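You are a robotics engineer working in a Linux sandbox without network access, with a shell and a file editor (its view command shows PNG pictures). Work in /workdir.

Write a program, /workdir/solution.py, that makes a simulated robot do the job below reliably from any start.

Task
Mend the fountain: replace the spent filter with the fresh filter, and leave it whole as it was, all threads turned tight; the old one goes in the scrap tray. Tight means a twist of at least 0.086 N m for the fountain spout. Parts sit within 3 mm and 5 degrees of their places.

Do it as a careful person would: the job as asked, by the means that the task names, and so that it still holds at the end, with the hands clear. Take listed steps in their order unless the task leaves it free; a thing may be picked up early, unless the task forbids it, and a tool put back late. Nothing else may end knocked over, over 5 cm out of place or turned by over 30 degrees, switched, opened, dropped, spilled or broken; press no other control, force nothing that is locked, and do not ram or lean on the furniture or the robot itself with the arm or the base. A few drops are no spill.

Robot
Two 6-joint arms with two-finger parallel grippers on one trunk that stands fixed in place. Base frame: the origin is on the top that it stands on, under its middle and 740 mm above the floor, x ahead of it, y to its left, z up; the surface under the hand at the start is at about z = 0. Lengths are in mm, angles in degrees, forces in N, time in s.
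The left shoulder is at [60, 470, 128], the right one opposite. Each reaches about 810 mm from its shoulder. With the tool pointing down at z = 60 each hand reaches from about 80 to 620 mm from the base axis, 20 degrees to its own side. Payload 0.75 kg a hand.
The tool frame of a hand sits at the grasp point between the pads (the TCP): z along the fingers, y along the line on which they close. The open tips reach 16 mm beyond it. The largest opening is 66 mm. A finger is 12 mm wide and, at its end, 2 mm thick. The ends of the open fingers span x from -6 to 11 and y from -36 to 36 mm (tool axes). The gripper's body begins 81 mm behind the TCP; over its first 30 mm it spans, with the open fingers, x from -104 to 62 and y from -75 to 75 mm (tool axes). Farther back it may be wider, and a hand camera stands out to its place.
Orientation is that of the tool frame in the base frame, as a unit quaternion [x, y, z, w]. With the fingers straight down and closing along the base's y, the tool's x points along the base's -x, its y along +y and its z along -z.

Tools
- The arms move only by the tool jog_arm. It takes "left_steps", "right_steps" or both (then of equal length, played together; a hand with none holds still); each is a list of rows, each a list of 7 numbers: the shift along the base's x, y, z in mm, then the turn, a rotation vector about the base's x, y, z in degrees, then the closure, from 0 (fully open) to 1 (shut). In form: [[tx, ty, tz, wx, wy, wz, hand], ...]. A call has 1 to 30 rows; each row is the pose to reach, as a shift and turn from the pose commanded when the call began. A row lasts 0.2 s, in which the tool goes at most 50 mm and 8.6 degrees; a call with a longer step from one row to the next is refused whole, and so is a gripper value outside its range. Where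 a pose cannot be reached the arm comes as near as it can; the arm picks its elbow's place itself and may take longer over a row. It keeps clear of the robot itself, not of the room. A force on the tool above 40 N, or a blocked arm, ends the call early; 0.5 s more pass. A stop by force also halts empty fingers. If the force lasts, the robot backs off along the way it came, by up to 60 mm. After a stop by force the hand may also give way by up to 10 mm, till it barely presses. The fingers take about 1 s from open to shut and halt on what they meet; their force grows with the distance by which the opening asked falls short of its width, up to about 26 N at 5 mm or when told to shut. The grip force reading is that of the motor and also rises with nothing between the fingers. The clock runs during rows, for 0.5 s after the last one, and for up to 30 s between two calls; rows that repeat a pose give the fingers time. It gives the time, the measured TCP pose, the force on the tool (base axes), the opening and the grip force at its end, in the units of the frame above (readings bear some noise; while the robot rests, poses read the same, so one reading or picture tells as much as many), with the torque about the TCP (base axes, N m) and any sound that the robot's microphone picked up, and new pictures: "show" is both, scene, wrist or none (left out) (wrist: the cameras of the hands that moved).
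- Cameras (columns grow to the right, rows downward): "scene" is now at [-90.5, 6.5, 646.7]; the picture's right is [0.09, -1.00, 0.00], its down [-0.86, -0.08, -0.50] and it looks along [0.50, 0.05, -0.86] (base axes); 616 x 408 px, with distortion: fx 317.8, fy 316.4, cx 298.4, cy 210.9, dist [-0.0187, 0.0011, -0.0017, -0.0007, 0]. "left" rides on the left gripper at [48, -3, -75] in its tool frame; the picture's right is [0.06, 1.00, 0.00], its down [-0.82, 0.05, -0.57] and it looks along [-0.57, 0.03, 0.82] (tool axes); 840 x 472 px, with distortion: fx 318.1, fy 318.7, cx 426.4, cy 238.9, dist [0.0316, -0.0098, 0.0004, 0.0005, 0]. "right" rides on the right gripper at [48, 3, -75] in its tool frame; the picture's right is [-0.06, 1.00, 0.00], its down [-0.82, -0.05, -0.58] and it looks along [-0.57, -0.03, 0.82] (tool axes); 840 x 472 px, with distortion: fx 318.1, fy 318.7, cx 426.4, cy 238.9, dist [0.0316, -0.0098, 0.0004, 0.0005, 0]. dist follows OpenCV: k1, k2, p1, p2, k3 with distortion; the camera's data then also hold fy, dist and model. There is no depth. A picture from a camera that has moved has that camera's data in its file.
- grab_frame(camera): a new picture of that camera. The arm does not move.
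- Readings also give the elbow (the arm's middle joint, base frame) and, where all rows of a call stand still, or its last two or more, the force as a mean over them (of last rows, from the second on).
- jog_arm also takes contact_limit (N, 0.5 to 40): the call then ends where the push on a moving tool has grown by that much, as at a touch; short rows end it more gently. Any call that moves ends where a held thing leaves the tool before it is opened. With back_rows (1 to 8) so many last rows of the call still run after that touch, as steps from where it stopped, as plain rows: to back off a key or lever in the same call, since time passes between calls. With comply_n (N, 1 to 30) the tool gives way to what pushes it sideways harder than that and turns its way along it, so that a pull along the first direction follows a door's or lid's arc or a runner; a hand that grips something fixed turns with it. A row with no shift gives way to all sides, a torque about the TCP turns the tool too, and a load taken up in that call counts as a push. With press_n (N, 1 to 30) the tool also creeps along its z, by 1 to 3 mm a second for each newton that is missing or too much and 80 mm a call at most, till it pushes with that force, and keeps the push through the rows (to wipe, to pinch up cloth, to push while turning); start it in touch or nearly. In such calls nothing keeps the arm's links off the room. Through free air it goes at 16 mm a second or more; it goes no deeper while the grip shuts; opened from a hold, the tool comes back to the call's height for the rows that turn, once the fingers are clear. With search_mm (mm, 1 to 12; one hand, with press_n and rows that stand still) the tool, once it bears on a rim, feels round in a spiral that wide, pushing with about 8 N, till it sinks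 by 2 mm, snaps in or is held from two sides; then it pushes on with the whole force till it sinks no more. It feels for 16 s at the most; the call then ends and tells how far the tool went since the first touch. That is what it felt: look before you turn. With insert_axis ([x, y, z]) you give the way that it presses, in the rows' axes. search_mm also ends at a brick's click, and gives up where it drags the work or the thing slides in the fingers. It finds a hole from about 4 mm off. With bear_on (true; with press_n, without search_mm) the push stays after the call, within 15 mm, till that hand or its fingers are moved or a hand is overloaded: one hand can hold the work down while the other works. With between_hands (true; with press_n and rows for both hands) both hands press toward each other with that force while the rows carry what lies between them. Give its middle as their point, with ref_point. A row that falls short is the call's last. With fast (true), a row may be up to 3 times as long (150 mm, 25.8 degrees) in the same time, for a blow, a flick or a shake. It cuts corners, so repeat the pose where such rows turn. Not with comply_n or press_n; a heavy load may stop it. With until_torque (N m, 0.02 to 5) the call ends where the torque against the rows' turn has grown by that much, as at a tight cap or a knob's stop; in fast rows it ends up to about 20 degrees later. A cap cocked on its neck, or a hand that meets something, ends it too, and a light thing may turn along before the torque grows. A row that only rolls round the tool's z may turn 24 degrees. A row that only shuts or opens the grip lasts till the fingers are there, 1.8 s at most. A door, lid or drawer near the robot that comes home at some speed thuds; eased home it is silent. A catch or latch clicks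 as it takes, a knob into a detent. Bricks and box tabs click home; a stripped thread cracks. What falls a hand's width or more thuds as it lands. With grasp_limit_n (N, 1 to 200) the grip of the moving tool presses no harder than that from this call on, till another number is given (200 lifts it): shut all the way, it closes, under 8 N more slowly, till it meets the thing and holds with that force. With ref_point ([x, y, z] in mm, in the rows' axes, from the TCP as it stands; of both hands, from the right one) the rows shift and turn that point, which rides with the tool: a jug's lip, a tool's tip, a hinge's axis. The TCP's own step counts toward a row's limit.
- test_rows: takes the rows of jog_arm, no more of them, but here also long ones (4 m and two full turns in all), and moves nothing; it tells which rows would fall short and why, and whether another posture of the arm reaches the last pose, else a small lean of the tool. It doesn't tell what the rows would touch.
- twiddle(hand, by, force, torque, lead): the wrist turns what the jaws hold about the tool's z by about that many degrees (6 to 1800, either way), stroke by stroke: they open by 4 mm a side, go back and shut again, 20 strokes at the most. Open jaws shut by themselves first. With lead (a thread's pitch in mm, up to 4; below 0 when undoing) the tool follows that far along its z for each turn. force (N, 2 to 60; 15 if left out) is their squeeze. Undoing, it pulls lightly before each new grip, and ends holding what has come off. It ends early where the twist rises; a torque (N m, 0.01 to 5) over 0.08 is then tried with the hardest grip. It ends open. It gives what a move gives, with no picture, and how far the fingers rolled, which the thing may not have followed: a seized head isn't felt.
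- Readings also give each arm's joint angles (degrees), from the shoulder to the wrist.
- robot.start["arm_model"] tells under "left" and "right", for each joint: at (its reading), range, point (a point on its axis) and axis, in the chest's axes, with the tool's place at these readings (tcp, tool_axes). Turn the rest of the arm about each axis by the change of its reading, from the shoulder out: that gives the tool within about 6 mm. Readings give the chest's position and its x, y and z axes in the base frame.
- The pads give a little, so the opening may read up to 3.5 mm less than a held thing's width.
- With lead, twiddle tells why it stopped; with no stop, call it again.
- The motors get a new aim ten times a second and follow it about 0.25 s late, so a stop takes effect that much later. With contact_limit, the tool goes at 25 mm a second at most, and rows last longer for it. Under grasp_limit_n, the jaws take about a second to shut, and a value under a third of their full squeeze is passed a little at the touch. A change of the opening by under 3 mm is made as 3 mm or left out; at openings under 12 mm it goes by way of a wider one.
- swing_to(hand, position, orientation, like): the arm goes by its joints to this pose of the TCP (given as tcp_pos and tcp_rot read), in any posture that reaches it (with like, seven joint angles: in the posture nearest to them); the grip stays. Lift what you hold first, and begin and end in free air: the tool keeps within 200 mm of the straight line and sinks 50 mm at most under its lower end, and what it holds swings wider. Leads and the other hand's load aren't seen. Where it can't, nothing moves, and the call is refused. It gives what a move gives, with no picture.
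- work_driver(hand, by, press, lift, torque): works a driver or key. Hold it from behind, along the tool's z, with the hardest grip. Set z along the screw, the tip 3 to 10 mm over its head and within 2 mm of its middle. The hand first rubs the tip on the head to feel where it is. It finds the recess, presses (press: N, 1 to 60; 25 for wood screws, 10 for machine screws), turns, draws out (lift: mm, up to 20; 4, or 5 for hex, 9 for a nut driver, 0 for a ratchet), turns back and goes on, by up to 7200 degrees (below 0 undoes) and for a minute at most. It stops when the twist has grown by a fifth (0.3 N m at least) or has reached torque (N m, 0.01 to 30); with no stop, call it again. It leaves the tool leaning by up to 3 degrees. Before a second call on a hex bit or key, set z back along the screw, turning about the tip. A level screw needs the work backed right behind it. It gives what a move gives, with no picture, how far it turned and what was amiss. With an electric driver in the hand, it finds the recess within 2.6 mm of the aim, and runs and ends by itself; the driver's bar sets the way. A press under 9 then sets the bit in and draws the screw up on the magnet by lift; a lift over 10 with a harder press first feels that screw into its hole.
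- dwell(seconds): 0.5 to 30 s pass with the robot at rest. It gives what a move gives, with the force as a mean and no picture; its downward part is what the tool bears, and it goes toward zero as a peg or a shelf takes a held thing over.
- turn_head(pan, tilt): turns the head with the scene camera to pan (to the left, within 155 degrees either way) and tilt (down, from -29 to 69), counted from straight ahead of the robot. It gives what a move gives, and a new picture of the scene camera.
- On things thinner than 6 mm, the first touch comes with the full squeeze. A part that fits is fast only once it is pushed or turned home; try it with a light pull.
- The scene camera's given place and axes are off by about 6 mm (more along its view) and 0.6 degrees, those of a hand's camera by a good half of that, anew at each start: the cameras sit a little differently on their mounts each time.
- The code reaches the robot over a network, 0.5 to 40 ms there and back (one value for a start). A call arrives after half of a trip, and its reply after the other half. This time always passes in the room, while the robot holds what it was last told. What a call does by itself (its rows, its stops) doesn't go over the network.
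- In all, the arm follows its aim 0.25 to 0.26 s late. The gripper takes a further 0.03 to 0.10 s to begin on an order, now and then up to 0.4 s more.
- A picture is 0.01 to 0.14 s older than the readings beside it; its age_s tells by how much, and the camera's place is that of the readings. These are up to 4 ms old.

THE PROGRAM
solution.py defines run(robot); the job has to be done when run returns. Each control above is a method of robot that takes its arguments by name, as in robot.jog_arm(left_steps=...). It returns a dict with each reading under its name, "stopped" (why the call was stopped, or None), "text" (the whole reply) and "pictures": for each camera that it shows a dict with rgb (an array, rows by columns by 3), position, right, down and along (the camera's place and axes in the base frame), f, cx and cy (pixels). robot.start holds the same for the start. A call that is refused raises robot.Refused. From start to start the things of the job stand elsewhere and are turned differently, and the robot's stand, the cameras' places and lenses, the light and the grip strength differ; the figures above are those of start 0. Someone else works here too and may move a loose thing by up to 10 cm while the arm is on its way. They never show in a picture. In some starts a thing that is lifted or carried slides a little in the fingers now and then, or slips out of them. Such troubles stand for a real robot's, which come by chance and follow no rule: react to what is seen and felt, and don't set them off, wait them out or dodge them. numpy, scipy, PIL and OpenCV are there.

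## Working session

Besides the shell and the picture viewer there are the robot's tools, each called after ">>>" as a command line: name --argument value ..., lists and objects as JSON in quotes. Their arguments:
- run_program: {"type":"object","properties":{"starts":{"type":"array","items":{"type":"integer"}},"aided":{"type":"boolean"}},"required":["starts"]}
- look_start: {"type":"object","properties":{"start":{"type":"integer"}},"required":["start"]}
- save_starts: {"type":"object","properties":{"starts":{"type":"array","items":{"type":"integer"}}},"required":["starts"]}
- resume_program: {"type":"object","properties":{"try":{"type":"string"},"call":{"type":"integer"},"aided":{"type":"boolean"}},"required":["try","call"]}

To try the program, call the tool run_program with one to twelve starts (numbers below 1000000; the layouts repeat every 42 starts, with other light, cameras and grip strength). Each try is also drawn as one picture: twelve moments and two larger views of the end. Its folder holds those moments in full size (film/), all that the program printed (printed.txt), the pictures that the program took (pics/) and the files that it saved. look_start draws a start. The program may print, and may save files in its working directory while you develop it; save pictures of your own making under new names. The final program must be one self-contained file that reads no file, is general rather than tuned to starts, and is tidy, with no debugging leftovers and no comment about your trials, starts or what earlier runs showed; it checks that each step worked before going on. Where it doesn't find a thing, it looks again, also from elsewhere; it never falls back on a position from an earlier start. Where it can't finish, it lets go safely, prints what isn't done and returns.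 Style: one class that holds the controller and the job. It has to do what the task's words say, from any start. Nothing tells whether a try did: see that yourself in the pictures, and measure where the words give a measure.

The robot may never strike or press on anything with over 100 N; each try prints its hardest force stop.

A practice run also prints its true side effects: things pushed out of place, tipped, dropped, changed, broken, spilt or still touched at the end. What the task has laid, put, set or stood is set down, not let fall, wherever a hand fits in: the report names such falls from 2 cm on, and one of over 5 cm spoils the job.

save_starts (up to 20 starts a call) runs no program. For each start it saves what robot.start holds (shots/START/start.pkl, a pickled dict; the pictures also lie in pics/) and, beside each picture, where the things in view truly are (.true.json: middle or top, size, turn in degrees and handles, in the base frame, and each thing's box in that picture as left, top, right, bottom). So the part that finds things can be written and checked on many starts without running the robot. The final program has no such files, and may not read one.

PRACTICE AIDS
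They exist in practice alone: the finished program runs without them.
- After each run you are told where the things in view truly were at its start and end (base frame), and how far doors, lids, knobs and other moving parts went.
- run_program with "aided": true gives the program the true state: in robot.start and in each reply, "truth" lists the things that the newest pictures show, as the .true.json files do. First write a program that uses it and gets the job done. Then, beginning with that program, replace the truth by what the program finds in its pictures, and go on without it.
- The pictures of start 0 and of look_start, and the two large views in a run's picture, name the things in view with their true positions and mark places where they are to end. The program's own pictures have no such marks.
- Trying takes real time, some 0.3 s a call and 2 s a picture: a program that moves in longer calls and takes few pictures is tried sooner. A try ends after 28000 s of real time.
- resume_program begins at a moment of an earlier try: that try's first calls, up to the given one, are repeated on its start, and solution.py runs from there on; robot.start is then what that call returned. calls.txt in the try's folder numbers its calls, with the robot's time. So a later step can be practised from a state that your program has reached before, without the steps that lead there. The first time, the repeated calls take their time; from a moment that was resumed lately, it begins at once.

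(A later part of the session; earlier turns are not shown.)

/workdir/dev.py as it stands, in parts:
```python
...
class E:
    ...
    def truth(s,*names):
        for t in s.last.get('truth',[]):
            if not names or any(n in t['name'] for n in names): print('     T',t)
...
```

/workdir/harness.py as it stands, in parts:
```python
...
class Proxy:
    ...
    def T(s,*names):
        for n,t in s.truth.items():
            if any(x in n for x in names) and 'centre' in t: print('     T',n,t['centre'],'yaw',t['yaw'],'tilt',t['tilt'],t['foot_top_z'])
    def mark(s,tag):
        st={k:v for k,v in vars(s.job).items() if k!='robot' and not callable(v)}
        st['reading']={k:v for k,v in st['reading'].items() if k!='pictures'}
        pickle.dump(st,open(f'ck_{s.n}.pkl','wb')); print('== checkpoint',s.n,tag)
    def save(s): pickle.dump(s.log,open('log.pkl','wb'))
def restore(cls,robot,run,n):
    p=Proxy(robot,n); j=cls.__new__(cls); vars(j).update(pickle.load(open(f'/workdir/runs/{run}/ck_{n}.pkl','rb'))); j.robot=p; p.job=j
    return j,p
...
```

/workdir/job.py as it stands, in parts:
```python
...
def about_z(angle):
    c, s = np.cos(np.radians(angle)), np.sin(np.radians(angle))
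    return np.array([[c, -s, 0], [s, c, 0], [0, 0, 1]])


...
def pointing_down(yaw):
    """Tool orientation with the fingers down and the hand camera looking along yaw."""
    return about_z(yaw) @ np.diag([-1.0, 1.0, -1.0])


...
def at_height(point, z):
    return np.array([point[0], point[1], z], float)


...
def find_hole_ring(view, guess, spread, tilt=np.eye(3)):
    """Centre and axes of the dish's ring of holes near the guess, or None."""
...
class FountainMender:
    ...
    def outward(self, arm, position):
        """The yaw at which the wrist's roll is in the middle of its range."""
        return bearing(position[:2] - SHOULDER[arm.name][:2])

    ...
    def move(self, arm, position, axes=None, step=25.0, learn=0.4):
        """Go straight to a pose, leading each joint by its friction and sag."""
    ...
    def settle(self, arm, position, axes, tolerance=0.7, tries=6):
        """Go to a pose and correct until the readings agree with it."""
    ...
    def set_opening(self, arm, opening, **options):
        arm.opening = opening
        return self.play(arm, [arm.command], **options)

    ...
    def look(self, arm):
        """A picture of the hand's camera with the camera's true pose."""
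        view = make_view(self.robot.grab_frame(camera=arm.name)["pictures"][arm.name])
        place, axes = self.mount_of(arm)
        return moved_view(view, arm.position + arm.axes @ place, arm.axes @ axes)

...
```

```bash
cd /workdir && ls && wc -l job.py harness.py solution.py
```

```text
__pycache__
ba1.py
cal1.py
cal2.py
ctl.py
dev.py
fing.py
fk.py
harness.py
id1.py
job.py
kin.py
mont.py
pics
runs
shots
solution.py
start0
tmp
vis.py
  424 job.py
   43 harness.py
   26 solution.py
  493 total
```

```bash
cd /workdir && cat job.py
```

```text
"""Replace the filter of the fountain.

Lengths are in mm, angles in degrees. The joints read a few degrees wrong, so each
arm first calibrates itself on the ring of holes in the drinking dish; from then on
all poses are true poses in the base frame.
"""
from types import SimpleNamespace

import cv2
import numpy as np
from scipy.ndimage import map_coordinates
from scipy.optimize import least_squares
from scipy.spatial.transform import Rotation

SIDE = {"left": 1, "right": -1}
SHOULDER = {hand: np.array([60.0, 470.0 * side, 128.0]) for hand, side in SIDE.items()}
UPPER_ARM = np.array([59.55, 0.0, 300.03])
FOREARM = 300.0
HAND = 199.74
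WRIST_REACH = 599.0
JOINT_FRICTION = np.array([0.30, 0.46, 0.42, 0.14, 0.12, 0.28])
FULL_OPENING = 66.0
UP = np.array([0.0, 0.0, 1.0])

HOLE_COUNT, HOLE_RING, HOLE_HEIGHT = 24, 85.0, 91.0


# ---------------------------------------------------------------- geometry

def turn(vector):
    """Rotation matrix of a rotation vector."""
    return Rotation.from_rotvec(np.array(vector, float), degrees=True).as_matrix()


def turn_vector(matrix):
    return Rotation.from_matrix(matrix).as_rotvec(degrees=True)


def about_z(angle):
    c, s = np.cos(np.radians(angle)), np.sin(np.radians(angle))
    return np.array([[c, -s, 0], [s, c, 0], [0, 0, 1]])


def about_y(angle):
    c, s = np.cos(np.radians(angle)), np.sin(np.radians(angle))
    return np.array([[c, 0, s], [0, 1, 0], [-s, 0, c]])


def pointing_down(yaw):
    """Tool orientation with the fingers down and the hand camera looking along yaw."""
    return about_z(yaw) @ np.diag([-1.0, 1.0, -1.0])


def wrapped(angle, period=360.0):
    return (angle + period / 2) % period - period / 2


def bearing(vector):
    return np.degrees(np.arctan2(vector[1], vector[0]))


def at_height(point, z):
    return np.array([point[0], point[1], z], float)


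def tool_pose(hand, joints):
    upper = about_z(joints[0]) @ about_y(joints[1])
    fore = upper @ about_y(joints[2])
    axes = fore @ about_z(joints[3]) @ about_y(joints[4]) @ about_z(joints[5])
    return SHOULDER[hand] + upper @ UPPER_ARM + fore[:, 2] * FOREARM + axes[:, 2] * HAND, axes


def joint_angles(hand, position, axes):
    wrist = position - axes[:, 2] * HAND - SHOULDER[hand]
    length = np.linalg.norm(UPPER_ARM)
    crank = np.arctan2(UPPER_ARM[0], UPPER_ARM[2])
    bend = np.arccos(np.clip((wrist @ wrist - length ** 2 - FOREARM ** 2) / (2 * length * FOREARM), -1, 1))
    lean = (np.arctan2(np.hypot(wrist[0], wrist[1]), wrist[2])
            - np.arctan2(FOREARM * np.sin(bend), length + FOREARM * np.cos(bend)))
    waist, shoulder, elbow = bearing(wrist), np.degrees(lean - crank), np.degrees(bend + crank)
    rest = (about_z(waist) @ about_y(shoulder + elbow)).T @ axes
    return np.array([waist, shoulder, elbow, bearing(rest[:, 2]),
                     np.degrees(np.arccos(np.clip(rest[2, 2], -1, 1))),
                     bearing([-rest[2, 0], rest[2, 1]])])


def gravity_sag(joints):
    """How far the command of each joint has to lead to hold the arm's own weight."""
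    upper = (about_y(joints[1]) @ UPPER_ARM)[0] / 1000
    fore = np.sin(np.radians(joints[1] + joints[2])) * FOREARM / 1000
    tool = np.sin(np.radians(joints[1] + joints[2] + joints[4])) * HAND / 1000
    return -np.array([0, 2.6 * upper + 2.05 * fore + 2 * tool, 1.95 * fore + 2 * tool, 0, 2.3 * tool, 0])


# ---------------------------------------------------------------- cameras

def make_view(picture):
    axes = np.array([picture["right"], picture["down"], picture["along"]], float).T
    return SimpleNamespace(
        rgb=picture["rgb"].astype(np.float32),
        position=np.array(picture["position"], float),
        axes=Rotation.from_matrix(axes).as_matrix(),
        lens=np.array([[picture["f"], 0, picture["cx"]],
                       [0, picture.get("fy", picture["f"]), picture["cy"]], [0, 0, 1.0]]),
        dist=np.array(picture.get("dist", np.zeros(5)), float))


def moved_view(view, position, axes):
    return SimpleNamespace(**{**vars(view), "position": position, "axes": axes})


def project(view, points):
    local = (np.asarray(points, float) - view.position) @ view.axes
    depth = np.maximum(local[..., 2], 1.0)
    x, y = np.clip(local[..., 0] / depth, -1.9, 1.9), np.clip(local[..., 1] / depth, -1.3, 1.3)
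    r2 = x * x + y * y
    k1, k2, p1, p2, _ = view.dist
    gain = 1 + k1 * r2 + k2 * r2 * r2
    return np.stack([(x * gain + 2 * p1 * x * y + p2 * (r2 + 2 * x * x)) * view.lens[0, 0] + view.lens[0, 2],
                     (y * gain + p1 * (r2 + 2 * y * y) + 2 * p2 * x * y) * view.lens[1, 1] + view.lens[1, 2]], -1)


def sight_lines(view, pixels):
    flat = cv2.undistortPoints(np.asarray(pixels, float).reshape(-1, 1, 2), view.lens, view.dist).reshape(-1, 2)
    return np.c_[flat, np.ones(len(flat))] @ view.axes.T


def on_plane(view, pixels, z):
    lines = sight_lines(view, pixels)
    return view.position + lines * ((z - view.position[2]) / np.minimum(lines[:, 2], -1e-3))[:, None]


def sample(channel, pixels):
    """Values of a one-channel picture, NaN outside it."""
    return map_coordinates(channel, [pixels[..., 1], pixels[..., 0]], order=1, cval=np.nan)


def outline(view, points, tangents):
    """Pixels of points on an edge, and the edge's normals there."""
    pixels = project(view, points)
    along = project(view, points + 0.01 * tangents) - pixels
    along /= np.maximum(np.linalg.norm(along, axis=-1, keepdims=True), 1e-9)
    return pixels, np.stack([-along[..., 1], along[..., 0]], -1)


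def find_edges(channel, pixels, normals, window):
    """Where the channel rises most along each normal, and by how much."""
    steps = np.arange(-window - 1, window + 1.01, 0.5)
    profile = sample(channel, pixels[:, None] + normals[:, None] * steps[:, None])
    rise = np.nan_to_num(profile[:, 4:] - profile[:, :-4])
    steps = steps[2:-2]
    peak = rise.max(1)
    near = abs(steps - steps[rise.argmax(1)][:, None]) < 2.5
    weight = np.clip(rise - 0.4 * peak[:, None], 0, None) * near
    shift = (weight * steps).sum(1) / np.maximum(weight.sum(1), 1e-9)
    return pixels + normals * shift[:, None], peak


# ---------------------------------------------------------------- vision

def fingertip_edges(opening):
    """Points and tangents of the silhouette of both fingertips, in tool axes."""
    points, tangents = [], []
    near, far, outer = (np.array([x, opening / 2 + y, 16.0]) for x, y in ((8.58, -0.06), (-1.49, -0.12), (8.58, 1.18)))
    edges = ((outer + [2.06, 4.24, -10], outer), (near, far), (far, far + [-2.61, 0.7, -8]))
    for side in (1, -1):
        mirror = np.array([1, side, 1])
        for start, end in edges:
            for share in np.linspace(0.15, 0.85, 9):
                points.append((start + (end - start) * share) * mirror)
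                tangents.append((end - start) * mirror * side)
    return np.array(points), np.array(tangents)


def camera_by_fingertips(view, opening):
    """Place of a hand camera in tool axes, from a view whose pose is given in tool axes."""
    grey = view.rgb.mean(2)
    points, tangents = fingertip_edges(opening)
    normals = outline(view, points, tangents)[1]
    smooth = cv2.GaussianBlur(grey, (0, 0), 1.5)
    shifts = np.mgrid[-3:3.1:0.5, -3:3.1:0.5, -8:8.1:1.0].reshape(3, -1).T
    pixels = project(view, points[None] - shifts[:, None])
    rise = np.nan_to_num(sample(smooth, pixels + 2 * normals) - sample(smooth, pixels - 2 * normals))
    shift = shifts[np.minimum(rise, 80).mean(1).argmax()]
    for window in (4, 2):
        edges, peak = find_edges(grey, project(view, points - shift), normals, window)
        good = peak > 20
        if good.mean() < 0.6:
            return None
        fit = least_squares(lambda s: ((project(view, points - s) - edges) * normals).sum(1)[good],
                            shift, loss="cauchy", f_scale=0.5)
        shift = fit.x
    return view.position + shift if np.median(abs(fit.fun)) < 0.5 else None


def dark_spots(view):
    grey = cv2.GaussianBlur(view.rgb.mean(2), (0, 0), 0.7)
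    ground = cv2.morphologyEx(grey, cv2.MORPH_CLOSE, cv2.getStructuringElement(cv2.MORPH_ELLIPSE, (25, 25)))
    mask = (grey < 0.75 * ground) & (ground > 60)
    _, _, stats, centres = cv2.connectedComponentsWithStats(mask.astype(np.uint8))
    x, y, w, h, area = stats.T
    good = ((area > 6) & (area < 450) & (area > 0.5 * w * h) & (np.maximum(w, h) < 2.6 * np.minimum(w, h))
            & (x > 0) & (y > 0) & (x + w < grey.shape[1]) & (y + h < grey.shape[0]))
    return centres[good]


def find_hole_ring(view, guess, spread, tilt=np.eye(3)):
    """Centre and axes of the dish's ring of holes near the guess, or None."""
    spots = dark_spots(view)
    if len(spots) < 6:
        return None
    origin = tilt.T @ (view.position - guess)
    lines = sight_lines(view, spots) @ tilt
    lines = lines[lines[:, 2] < -0.1]
    flat = origin[:2] - lines[:, :2] * (origin[2] / lines[:, 2])[:, None]
    grid = np.mgrid[-spread:spread + 1:2.0, -spread:spread + 1:2.0].reshape(2, -1).T
    distance = np.linalg.norm(flat[None] - grid[:, None], axis=2)
    radii = np.arange(71.0, 101, 2)
    votes = np.array([np.exp(-((distance - radius) / 2.5) ** 2).sum(1) for radius in radii])
    best = None
    for k in np.argsort(-votes.max(1))[:3]:
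        cell = votes[k].argmax()
        members = lines[abs(distance[cell] - radii[k]) < 5]
        if len(members) < 6:
            continue

        def in_dish(pose):
            axes = turn([pose[3], pose[4], 0])
            eye, rays = axes.T @ (origin - pose[:3]), members @ axes
            hits = eye[:2] - rays[:, :2] * (eye[2] / rays[:, 2])[:, None]
            return np.hypot(*hits.T), np.exp(1j * HOLE_COUNT * np.arctan2(hits[:, 1], hits[:, 0]))

        def misfit(pose, weight):
            radius, phase = in_dish(pose)
            common = phase.sum() / abs(phase.sum())
            common = (phase * np.exp(-(np.angle(phase / common) / 0.4) ** 2)).sum()
            return np.r_[radius - HOLE_RING, weight * HOLE_RING / HOLE_COUNT * np.angle(phase / common),
                         0.02 * pose[3:]]

        pose = np.r_[origin + (np.r_[grid[cell], 0] - origin) * HOLE_RING / radii[k], 0, 0]
        for weight, scale in ((0, 1.0), (0.3, 0.7), (1, 0.3)):
            pose = least_squares(misfit, pose, args=(weight,), loss="cauchy", f_scale=scale, max_nfev=40).x
        good = np.hypot(*misfit(pose, 1)[:-2].reshape(2, -1)) < 0.8
        if good.sum() >= 6 and (best is None or good.sum() > best.count):
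            phase = np.degrees(np.angle(in_dish(pose)[1][good].sum())) / HOLE_COUNT
            best = SimpleNamespace(centre=guess + tilt @ pose[:3], count=int(good.sum()),
                                   axes=tilt @ turn([pose[3], pose[4], 0]) @ about_z(phase))
    return best


#VISION2


class FountainMender:
    """The controller of both arms and the steps of the job."""

    def __init__(self, robot):
        self.robot = robot
        self.reading = robot.start
        self.arms = {hand: SimpleNamespace(
            name=hand, offsets=np.zeros(6), bias=np.zeros(6), mount_shift=np.zeros(3), mount_turn=np.eye(3),
            opening=FULL_OPENING, calibrated=False) for hand in SIDE}
        self.take_reading(robot.start)
        for arm in self.arms.values():
            arm.command = arm.joints + gravity_sag(arm.joints)
            camera = make_view(robot.start["pictures"][arm.name])
            arm.mount = (arm.axes.T @ (camera.position - arm.position), arm.axes.T @ camera.axes)
        self.fountain = None

    # ------------------------------------------------------------ moving

    def take_reading(self, reply):
        self.reading = reply
        for hand, arm in self.arms.items():
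            axes = Rotation.from_quat(reply[hand + "_tcp_rot"]).as_matrix()
            arm.joints = joint_angles(hand, np.array(reply[hand + "_tcp_pos"], float), axes)
            arm.position, arm.axes = tool_pose(hand, arm.joints + arm.offsets)
            arm.width = reply[hand + "_grip_width"]
            arm.twist = np.array(reply[hand + "_ft_torque"]) @ axes[:, 2]

    def joints_for(self, arm, position, axes):
        return joint_angles(arm.name, np.asarray(position, float), axes) - arm.offsets

    def reaches(self, arm, position, axes=pointing_down(0)):
        return np.linalg.norm(position - axes[:, 2] * HAND - SHOULDER[arm.name]) < WRIST_REACH

    def outward(self, arm, position):
        """The yaw at which the wrist's roll is in the middle of its range."""
        return bearing(position[:2] - SHOULDER[arm.name][:2])

    def play(self, arm, commands, **options):
        """Send joint commands as rows; False if the robot ended the call early."""
        path, last = [], arm.command
        for command in commands:
            (p0, a0), (p1, a1) = tool_pose(arm.name, last), tool_pose(arm.name, command)
            only_rolls = np.allclose(last[:5], command[:5])
            angle = abs(command[5] - last[5]) / 22 if only_rolls else np.linalg.norm(turn_vector(a1 @ a0.T)) / 8.2
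            count = int(max(1, np.ceil(np.linalg.norm(p1 - p0) / 48), np.ceil(angle)))
            path += [last + (command - last) * (i + 1) / count for i in range(count)]
            last = command
        while path:
            count = 1
            while count < min(30, len(path)) and abs(path[count][5] - arm.command[5]) < 170:
                count += 1
            position, axes = tool_pose(arm.name, arm.command)
            poses = [tool_pose(arm.name, command) for command in path[:count]]
            rows = [np.r_[p - position, turn_vector(a @ axes.T), 1 - arm.opening / FULL_OPENING].tolist()
                    for p, a in poses]
            reply = self.robot.jog_arm(**{arm.name + "_steps": rows}, **options)
            arm.command, path = path[count - 1], path[count:]
            self.take_reading(reply)
            if reply["stopped"]:
                arm.command = arm.joints + gravity_sag(arm.joints) + arm.bias
                return False
        return True

    def move(self, arm, position, axes=None, step=25.0, learn=0.4):
        """Go straight to a pose, leading each joint by its friction and sag."""
        axes = arm.axes if axes is None else axes
        shift = np.asarray(position, float) - arm.position
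        first, last = arm.joints[5], self.joints_for(arm, position, axes)[5]
        swing = np.cross(arm.axes[:, 2], axes[:, 2])
        swing *= np.degrees(np.arctan2(np.linalg.norm(swing), arm.axes[:, 2] @ axes[:, 2])) / max(
            np.linalg.norm(swing), 1e-9)
        spin = last - first - wrapped(self.outward(arm, position) - self.outward(arm, arm.position))
        count = int(max(1, np.ceil(np.linalg.norm(shift) / step), np.ceil(np.hypot(np.linalg.norm(swing), spin) / 7.5)))
        commands, before = [], arm.joints
        for share in np.arange(1, count + 1) / count:
            joints = self.joints_for(arm, arm.position + shift * share, turn(swing * share) @ arm.axes)
            joints[5] = first + (last - first) * share
            direction = np.clip((joints - before) * count / 0.1, -1, 1)
            commands.append(joints + gravity_sag(joints) + JOINT_FRICTION * direction + arm.bias)
            before = joints
        done = self.play(arm, commands)
        if done:
            arm.bias = np.clip(arm.bias + learn * np.clip(before - arm.joints, -0.5, 0.5), -0.9, 0.9)
        return done

    def settle(self, arm, position, axes, tolerance=0.7, tries=6):
        """Go to a pose and correct until the readings agree with it."""
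        for _ in range(tries):
            if not self.move(arm, position, axes):
                return False
            miss = (arm.position - position) * [1, 1, 0.5]
            if np.linalg.norm(miss) < tolerance and np.linalg.norm(arm.axes[:, 2] - axes[:, 2]) < 0.008:
                break
        return True

    def resync(self, arm):
        """In free air, make the robot's commanded pose the one that is tracked here."""
        arm.command = arm.joints + gravity_sag(arm.joints) + arm.bias
        position, axes = tool_pose(arm.name, arm.command)
        self.take_reading(self.robot.swing_to(hand=arm.name, position=position.tolist(),
                                              orientation=Rotation.from_matrix(axes).as_quat().tolist()))

    def roll(self, arm, angle, speed=20.0):
        """Turn the wrist's last joint alone; positive is clockwise seen from above."""
        count = int(np.ceil(abs(angle) / speed))
        return self.play(arm, [arm.command + [0, 0, 0, 0, 0, angle * (i + 1) / count] for i in range(count)])

    def set_opening(self, arm, opening, **options):
        arm.opening = opening
        return self.play(arm, [arm.command], **options)

    # ------------------------------------------------------------ seeing

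    def mount_of(self, arm):
        return arm.mount[0] + arm.mount_shift, arm.mount_turn @ arm.mount[1]

    def look(self, arm):
        """A picture of the hand's camera with the camera's true pose."""
        view = make_view(self.robot.grab_frame(camera=arm.name)["pictures"][arm.name])
        place, axes = self.mount_of(arm)
        return moved_view(view, arm.position + arm.axes @ place, arm.axes @ axes)

    def fit_calibration(self, arm, sightings, fingertips):
        """Joint offsets and camera mount that put the dish level and in one place in all sightings."""
        def misfit(x):
            rows = [x[:6] / [3, 0.6, 0.6, 3, 3, 3], x[6:9] / 5, x[9:12] / 0.3, (x[12:14] - self.fountain[:2]) / 2]
            if fingertips is not None:
                rows.append((arm.mount[0] + x[6:9] - fingertips) / 0.3)
            phases = []
            for joints, centre, axes in sightings:
                position, tool = tool_pose(arm.name, joints + x[:6])
                camera = tool @ turn(x[9:12]) @ arm.mount[1]
                dish = camera @ axes
                eye_level = position + tool @ (arm.mount[0] + x[6:9]) + camera @ centre + 45 * (dish[:, 2] - UP)
                rows += [(eye_level - [x[12], x[13], HOLE_HEIGHT]) / 0.3, np.degrees(dish[:2, 2]) / 0.15]
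                phases.append(bearing(dish[:, 0]))
            phases = wrapped(np.array(phases) - phases[0], 360 / HOLE_COUNT)
            return np.concatenate(rows + [(phases - phases.mean()) / 0.15])

        start = np.r_[arm.offsets, arm.mount_shift, turn_vector(arm.mount_turn), self.fountain[:2]]
        fit = least_squares(misfit, least_squares(misfit, start).x, loss="soft_l1")
        arm.offsets, arm.mount_shift, arm.mount_turn = fit.x[:6], fit.x[6:9], turn(fit.x[9:12])
        self.take_reading(self.reading)
        return at_height(fit.x[12:14], 0), np.sqrt(np.mean(fit.fun ** 2))

    def calibrate(self, arm):
        yaw = self.outward(arm, self.fountain)
        sightings, fingertips = [], None
        self.set_opening(arm, 46.0)
        for back, height, roll in ((30, 205, 0), (0, 190, 0), (0, 190, 100), (0, 190, -100), (110, 200, -30), (110, 230, 30)):
            position = at_height(self.fountain, height) - about_z(yaw)[:, 0] * back
            self.move(arm, position, pointing_down(yaw - roll))
            self.play(arm, [arm.command])
            view = self.look(arm)
            ring = find_hole_ring(view, at_height(self.fountain, HOLE_HEIGHT), 50)
            if ring is None or ring.count < 8:
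                continue
            sightings.append((arm.joints, view.axes.T @ (ring.centre - view.position), view.axes.T @ ring.axes))
            if len(sightings) >= 4 and fingertips is None:
                fingertips = camera_by_fingertips(moved_view(view, *self.mount_of(arm)), arm.width)
            centre, error = self.fit_calibration(arm, sightings, fingertips)
            print(arm.name, ring.count, centre, round(error, 2), arm.offsets, arm.mount_shift, fingertips)
        self.fountain = centre
        arm.calibrated = True
        self.set_opening(arm, FULL_OPENING)

#JOB2


def run(robot):
    FountainMender(robot).run()
```

```bash
cd /workdir && cat harness.py && cat solution.py && cat mont.py
```

```text
"""dev only: logging robot proxy + checkpoints"""
import pickle, os, sys, numpy as np, copy
np.set_printoptions(suppress=True,linewidth=220,precision=2)
class Proxy:
    def __init__(s,robot,n0=0):
        s._r=robot; s.start=robot.start; s.Refused=robot.Refused; s.n=n0; s.log=[]; s.truth={}; s.job=None; s.verbose=0
        s._t(robot.start)
    def _t(s,rep):
        for t in rep.get('truth',[]) or []: s.truth[t['name']]=t
    def __getattr__(s,name):
        f=getattr(s._r,name)
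        def call(**k):
            rep=f(**k); s.n+=1; s._t(rep)
            st=None
            if s.job is not None and rep.get('pictures'):
                st={h:copy.deepcopy(a) for h,a in s.job.arms.items()}
            s.log.append((s.n,name,k,rep,st))
            ex=[l for l in rep['text'].split('\n') if not l.startswith(('clock','left','right','chest','head','taken'))]
            if ex: print('   !!',s.n,name,ex)
            return rep
        return call
    def T(s,*names):
        for n,t in s.truth.items():
            if any(x in n for x in names) and 'centre' in t: print('     T',n,t['centre'],'yaw',t['yaw'],'tilt',t['tilt'],t['foot_top_z'])
    def mark(s,tag):
        st={k:v for k,v in vars(s.job).items() if k!='robot' and not callable(v)}
        st['reading']={k:v for k,v in st['reading'].items() if k!='pictures'}
        pickle.dump(st,open(f'ck_{s.n}.pkl','wb')); print('== checkpoint',s.n,tag)
    def save(s): pickle.dump(s.log,open('log.pkl','wb'))
def restore(cls,robot,run,n):
    p=Proxy(robot,n); j=cls.__new__(cls); vars(j).update(pickle.load(open(f'/workdir/runs/{run}/ck_{n}.pkl','rb'))); j.robot=p; p.job=j
    return j,p
def fresh(cls,robot):
    p=Proxy(robot); j=cls(p); p.job=j
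    return j,p
def view_of(entry,hand=None):
    import job
    n,name,k,rep,st=entry; cam=hand or list(rep['pictures'])[0]; v=job.make_view(rep['pictures'][cam])
    if cam=='scene': return v
    a=st[cam]; v=job.moved_view(v,a.position+a.axes@(a.mount[0]+a.mount_shift),a.axes@a.mount_turn@a.mount[1]); v.arm=a
    return v
def pics(run):
    return {e[0]:e for e in pickle.load(open(f'/workdir/runs/{run}/log.pkl','rb')) if e[3].get('pictures')}
import sys; sys.path.insert(0,'/workdir')
from job import *
import harness
def run(robot):
    j,p=harness.fresh(FountainMender,robot)
    try:
        j.fountain=at_height(p.truth['fountain basin']['centre'],0)
        L,R=j.arms['left'],j.arms['right']
        for a in (L,R): j.resync(a)
        j.move(R,[250,-420,260],pointing_down(0),step=40)
        j.calibrate(L); p.mark('cal')
        a=L; yaw=j.outward(a,j.fountain)
        def look():
            r=find_hole_ring(j.look(a),at_height(j.fountain,91),12); j.fountain=at_height(r.centre,0)
            print('ring',r.centre,r.axes[:2,2]*57.3,r.count,'tcp',a.position); p.T('spout','basin')
        j.move(a,at_height(j.fountain,175),pointing_down(yaw-110)); look()
        for k in range(5):
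            j.settle(a,at_height(j.fountain,141+1.25*k),pointing_down(yaw-110)); look()
            j.set_opening(a,0,grasp_limit_n=15); print('grip',a.position,a.width)
            j.roll(a,-6,3); print('twist',a.twist)
            j.roll(a,-6,3); print('twist',a.twist)
            j.roll(a,-218,15); print('rolled',a.position,a.twist)
            if k==4: break
            j.set_opening(a,60); j.roll(a,230); look()
        p.mark('unscrewed')
    finally: p.save()
import sys, glob
from PIL import Image, ImageDraw
# usage: mont.py out cols scale files...
out,cols,sc=sys.argv[1],int(sys.argv[2]),float(sys.argv[3])
fs=sys.argv[4:]
ims=[Image.open(f).convert('RGB') for f in fs]
w=int(max(i.width for i in ims)*sc);h=int(max(i.height for i in ims)*sc)
rows=(len(ims)+cols-1)//cols
G=Image.new('RGB',(w*cols,h*rows))
for k,(f,i) in enumerate(zip(fs,ims)):
    i=i.resize((int(i.width*sc),int(i.height*sc)),Image.LANCZOS)
    ImageDraw.Draw(i).text((3,i.height-12),'/'.join([f.split('/')[-3] if f.count('/')>1 else '',f.split('/')[-1]]),fill=(255,255,0))
    G.paste(i,((k%cols)*w,(k//cols)*h))
G.save(out)
```

```bash
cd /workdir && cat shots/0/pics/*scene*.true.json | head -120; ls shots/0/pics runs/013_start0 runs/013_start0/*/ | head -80
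```

```text
{"time_s": 0.0, "things": [{"name": "fountain basin", "centre": [253.0, 26.0, 61.0], "size": [200.0, 200.0, 122.0], "yaw": -81.0, "tilt": 0, "foot_top_z": [0.0, 123.0], "box": [259, 231, 345, 264]}, {"name": "fresh filter", "centre": [285.0, -296.0, 15.0], "size": [46.0, 46.0, 30.0], "yaw": -64.0, "tilt": 0, "foot_top_z": [0.0, 30.0], "box": [436, 208, 463, 233]}, {"name": "drinking dish", "centre": [253.0, 26.0, 97.0], "size": [206.0, 206.0, 31.0], "yaw": -81.0, "tilt": 0, "foot_top_z": [81.0, 112.0], "box": [250, 161, 356, 252]}, {"name": "fountain spout", "centre": [253.0, 26.0, 128.0], "size": [46.0, 46.0, 32.0], "yaw": -81.0, "tilt": 0, "foot_top_z": [112.0, 144.0], "box": [291, 181, 316, 206]}, {"name": "scrap", "top": [271.0, 380.0, 4.0], "size": [144.0, 114.0], "yaw": -100.0}, {"name": "scrap tray", "centre": [271.0, 380.0, 18.0], "size": [150.0, 120.0, 35.0], "yaw": -100.0, "tilt": 0, "foot_top_z": [0.0, 35.0], "box": [102, 172, 188, 235]}, {"name": "leaflet", "centre": [527.0, -119.0, 133.0], "size": [420.0, 193.0, 265.0], "yaw": -90.0, "tilt": 0, "foot_top_z": [0.0, 265.0], "box": [282, 21, 484, 172]}]}runs/013_start0:
calls.txt
ck_24.pkl
ck_88.pkl
film
film.png
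log.pkl
pics
printed.txt
solution.py

runs/013_start0/film/:
00_0s.png
01_13s.png
02_19s.png
03_32s.png
04_37s.png
05_49s.png
06_56s.png
07_67s.png
08_74s.png
09_85s.png
10_91s.png
11_99s.png

runs/013_start0/pics/:
000_left.json
000_left.png
000_right.json
000_right.png
000_scene.json
000_scene.png
008_left.json
008_left.png
011_left.json
011_left.png
015_left.json
015_left.png
020_left.json
020_left.png
024_left.json
024_left.png
027_left.json
027_left.png
031_left.json
031_left.png
034_left.json
034_left.png
045_left.json
045_left.png
052_left.json
052_left.png
063_left.json
063_left.png
067_left.json
067_left.png
078_left.json
078_left.png
085_left.json
085_left.png
096_left.json
096_left.png
098_left.json
098_left.png

shots/0/pics:
000_left.json
000_left.png
000_left.true.json
000_right.json
000_right.png
000_right.true.json
000_scene.json
000_scene.png
000_scene.true.json
```

View /workdir/start0/pics/000_scene.png

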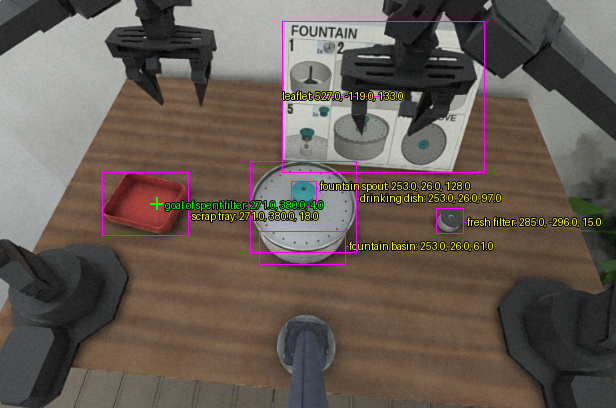

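```bash
cd /workdir && cat > solution.py <<'EOF'
import sys; sys.path.insert(0,'/workdir')
from job import *
import harness
def run(robot):
    j,p=harness.restore(FountainMender,robot,'013_start0',88)
    try:
        a=j.arms['left']; F=j.fountain
        print(a.position, a.width, a.joints)
        j.move(a,at_height(a.position,185),step=10); j.look(a); p.T('spout'); print(a.position,a.width)
        spot=np.array([130.,260,0]); yaw=j.outward(a,spot)
        j.move(a,at_height(spot,170),pointing_down(yaw)); j.look(a); p.T('spout'); print(a.position,a.width)
        j.settle(a,at_height(spot,45),pointing_down(yaw)); j.look(a); p.T('spout'); print(a.position,a.width)
        for z in (36,32,29,27):
            j.move(a,at_height(spot,z),pointing_down(yaw),learn=0); j.look(a); p.T('spout'); print(z,a.position,a.width,j.reading['left_contact_force'])
        j.set_opening(a,66); j.look(a); p.T('spout')
        j.move(a,at_height(spot,80),pointing_down(yaw)); j.look(a); p.T('spout')
        j.move(a,at_height(spot,170),pointing_down(yaw)); j.look(a)
        yaw=j.outward(a,F)
        j.move(a,at_height(F,170)-about_z(yaw)[:,0]*60,pointing_down(yaw)); j.look(a)
        j.move(a,at_height(F,160),pointing_down(yaw)); 
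        r=find_hole_ring(j.look(a),at_height(F,91),12); F=j.fountain=at_height(r.centre,0); print(r.centre)
        p.mark('spout parked')
        j.settle(a,at_height(F,114)+about_z(yaw)[:,0]*3.5,pointing_down(yaw)); j.look(a)
        j.set_opening(a,0,grasp_limit_n=20); print('grip',a.position,a.width); j.look(a); p.T('dish','basin')
        for z in (125,140,170):
            j.move(a,at_height(a.position,z),pointing_down(yaw),step=8,learn=0); j.look(a); p.T('dish','basin','cage','spent'); print(z,a.position,a.width)
        robot.grab_frame(camera='scene'); p.n+=1
        p.mark('dish lifted')
    finally: p.save()
EOF
```

```text
(no output)
```

>>> resume_program --try "runs/013_start0" --call 88 --aided true

```text
start 0: the program ran to its end; ended at 126 s after 39 calls; force stops 0; side effects: fn dish is still touched; picture: runs/014_start0/film.png
truly, at the start (base frame, mm): fountain basin middle [253.0, 26.0, 61.0], turned -81.0 degrees; fresh filter middle [285.0, -296.0, 15.0], turned -64.0 degrees; drinking dish middle [253.0, 26.0, 97.0], turned -81.0 degrees; fountain spout middle [253.0, 26.0, 128.0], turned -81.0 degrees; scrap top [271.0, 380.0, 4.0], turned -100.0 degrees; scrap tray middle [271.0, 380.0, 18.0], turned -100.0 degrees; leaflet middle [527.0, -119.0, 133.0], turned -90.0 degrees
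truly, at the end (base frame, mm): fountain basin middle [253.0, 26.0, 61.0], turned -81.0 degrees; fresh filter middle [285.0, -296.0, 15.0], turned -64.0 degrees; drinking dish middle [253.0, 25.0, 147.0], turned -81.0 degrees; fountain spout middle [133.0, 261.0, 16.0], turned -139.0 degrees; scrap top [271.0, 380.0, 4.0], turned -100.0 degrees; leaflet middle [527.0, -119.0, 133.0], turned -90.0 degrees; scrap tray middle [271.0, 380.0, 18.0], turned -100.0 degrees
[253.15  24.91 147.08] 43.5 [ -68.48   26.41   68.56    2.88   83.02 -118.07]
     T fountain spout [254.0, 25.0, 169.0] yaw -14.0 tilt 0 [153.0, 185.0]
[252.56  24.01 181.6 ] 43.5
     T fountain spout [136.0, 262.0, 157.0] yaw -138.0 tilt 0 [141.0, 173.0]
[130.72 260.27 169.75] 43.5
     T fountain spout [134.0, 261.0, 32.0] yaw -139.0 tilt 0 [16.0, 48.0]
[130.3  260.27  45.14] 43.5
     T fountain spout [133.0, 261.0, 22.0] yaw -139.0 tilt 0 [6.0, 38.0]
36 [129.69 260.53  34.97] 43.5 [-0.9, -1.1, 2.5]
     T fountain spout [133.0, 261.0, 19.0] yaw -139.0 tilt 0 [3.0, 35.0]
32 [129.78 260.31  31.6 ] 43.5 [-0.6, -0.8, 3.3]
     T fountain spout [133.0, 261.0, 16.0] yaw -139.0 tilt 0 [0.0, 32.0]
29 [129.76 260.43  29.1 ] 43.5 [0.3, -0.7, 6.4]
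     T fountain spout [133.0, 261.0, 16.0] yaw -139.0 tilt 0 [0.0, 32.0]
27 [129.87 260.23  29.  ] 43.5 [0.2, 4.4, 13.8]
     T fountain spout [133.0, 261.0, 16.0] yaw -139.0 tilt 0 [0.0, 32.0]
     T fountain spout [133.0, 261.0, 16.0] yaw -139.0 tilt 0 [0.0, 32.0]
[253.43  25.73  90.85]
== checkpoint 115 spout parked
grip [254.62  22.56 112.66] 36.6
     T fountain basin [253.0, 26.0, 61.0] yaw -81.0 tilt 0 [0.0, 123.0]
     T drinking dish [253.0, 25.0, 97.0] yaw -82.0 tilt 0 [81.0, 112.0]
     T fountain basin [253.0, 26.0, 61.0] yaw -81.0 tilt 0 [0.0, 123.0]
     T drinking dish [254.0, 26.0, 103.0] yaw -81.0 tilt 0 [87.0, 119.0]
125 [254.95  22.89 118.96] 36.6
     T fountain basin [253.0, 26.0, 61.0] yaw -81.0 tilt 0 [0.0, 123.0]
     T drinking dish [253.0, 26.0, 118.0] yaw -81.0 tilt 1 [101.0, 135.0]
140 [254.34  22.79 134.05] 36.6
     T fountain basin [253.0, 26.0, 61.0] yaw -81.0 tilt 0 [0.0, 123.0]
     T drinking dish [253.0, 25.0, 147.0] yaw -81.0 tilt 1 [130.0, 164.0]
170 [254.55  22.19 162.92] 36.6
== checkpoint 127 dish lifted
```

```bash
cd /workdir && ls runs/014_start0/pics/*.png | wc -l && python mont.py tmp/m.png 4 0.5 $(ls runs/014_start0/pics/*.png | tail -20)
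```

```text
18
```

View /workdir/tmp/m.png

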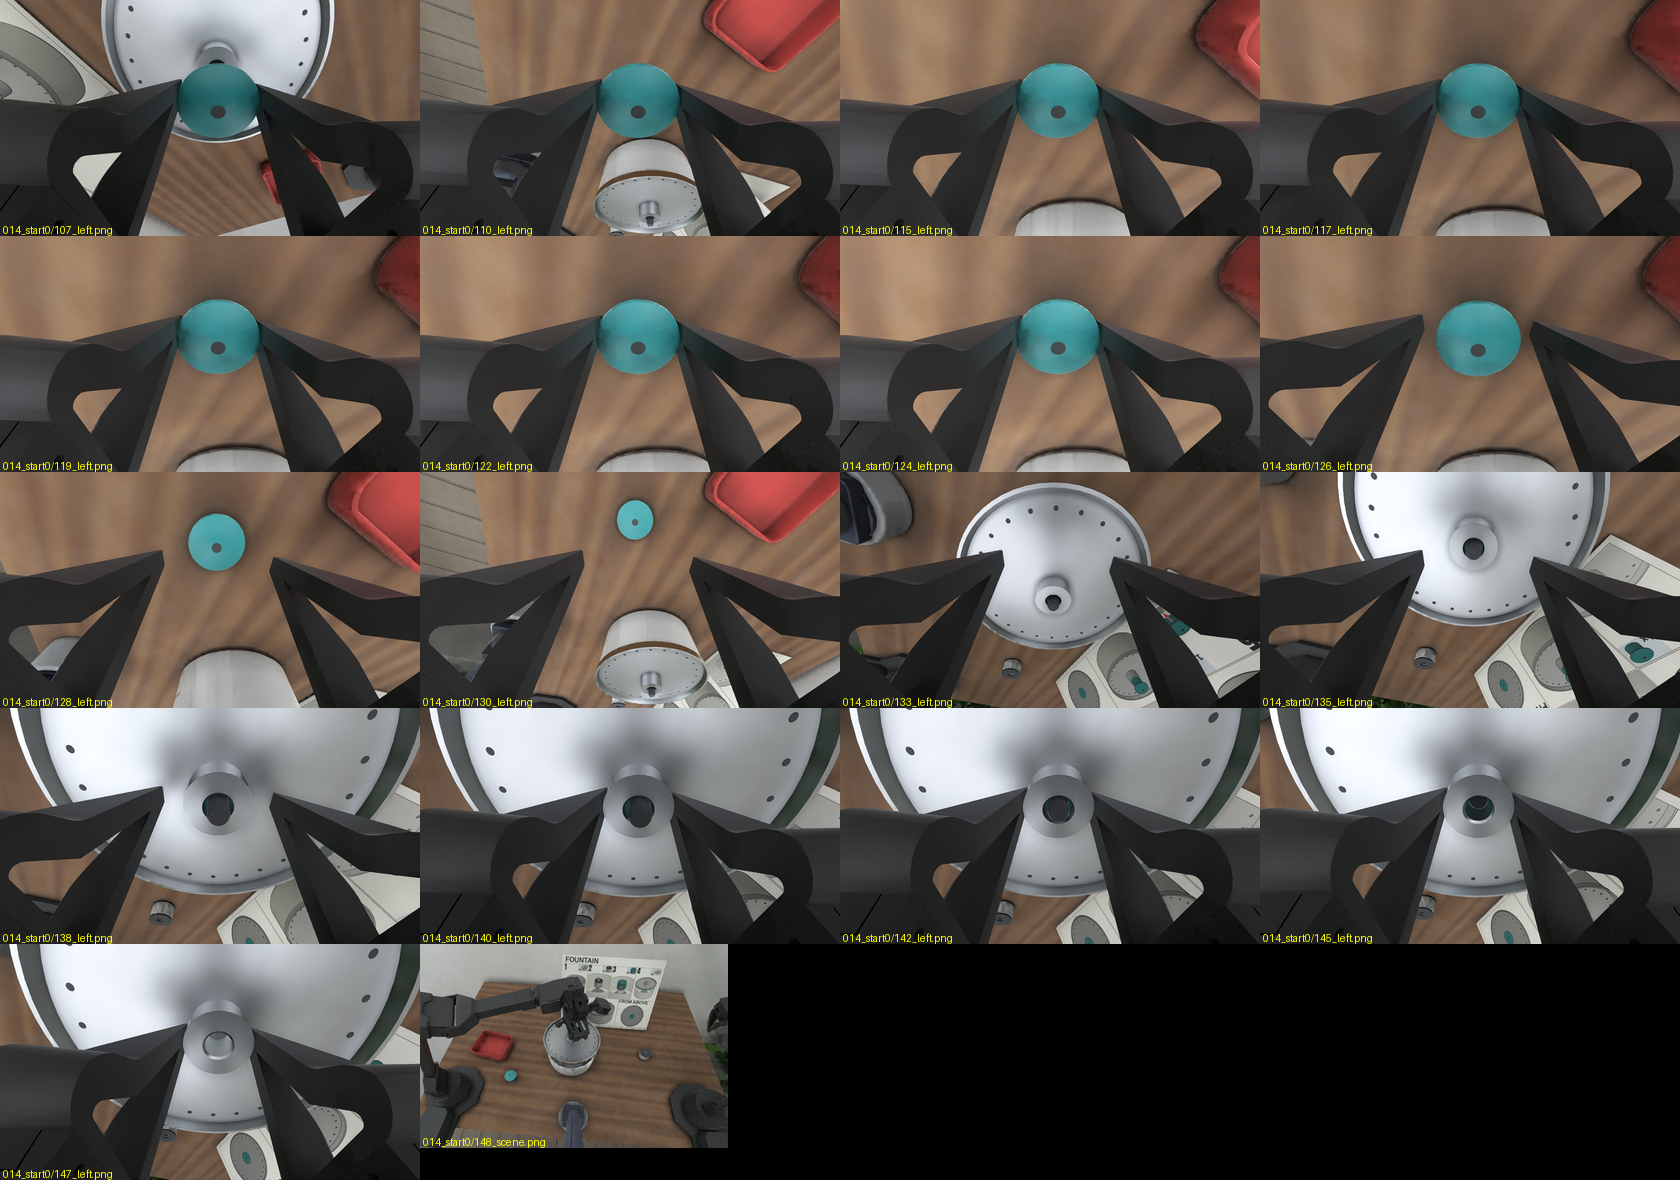

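```bash
cd /workdir && cat > solution.py <<'EOF'
import sys; sys.path.insert(0,'/workdir')
from job import *
import harness
def run(robot):
    j,p=harness.restore(FountainMender,robot,'014_start0',127)
    try:
        a=j.arms['left']; F=j.fountain
        spot=np.array([430.,240,0]); yaw=j.outward(a,spot)
        j.move(a,at_height(spot,170),pointing_down(yaw)); j.look(a); p.T('dish'); print(a.position,a.width,a.bias)
        j.settle(a,at_height(spot,50),pointing_down(yaw)); j.look(a); p.T('dish'); print(a.position,a.width,a.bias)
        for z in (38,34,31,28):
            j.move(a,at_height(spot,z),pointing_down(yaw),learn=0); j.look(a); p.T('dish'); print(z,a.position,a.width,j.reading['left_contact_force'])
        j.set_opening(a,66); j.look(a); p.T('dish'); print(a.position)
        a.bias[:]=0
        j.move(a,at_height(spot,110),pointing_down(yaw)); j.look(a); p.T('dish')
        j.move(a,at_height(spot,180),pointing_down(yaw)); j.look(a)
        yaw=j.outward(a,F)
        p.grab_frame(camera='scene')
        for back,z,r in ((100,180,0),(40,170,0),(0,160,0),(0,160,90),(-20,150,0)):
            j.settle(a,at_height(F,z)-about_z(yaw+r)[:,0]*back,pointing_down(yaw+r)); j.look(a)
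        print({k:v for k,v in p.truth.items() if 'cage' in k or 'spent' in k})
        print(list(p.truth))
        p.mark('dish parked')
    finally: p.save()
EOF
```

```text
(no output)
```

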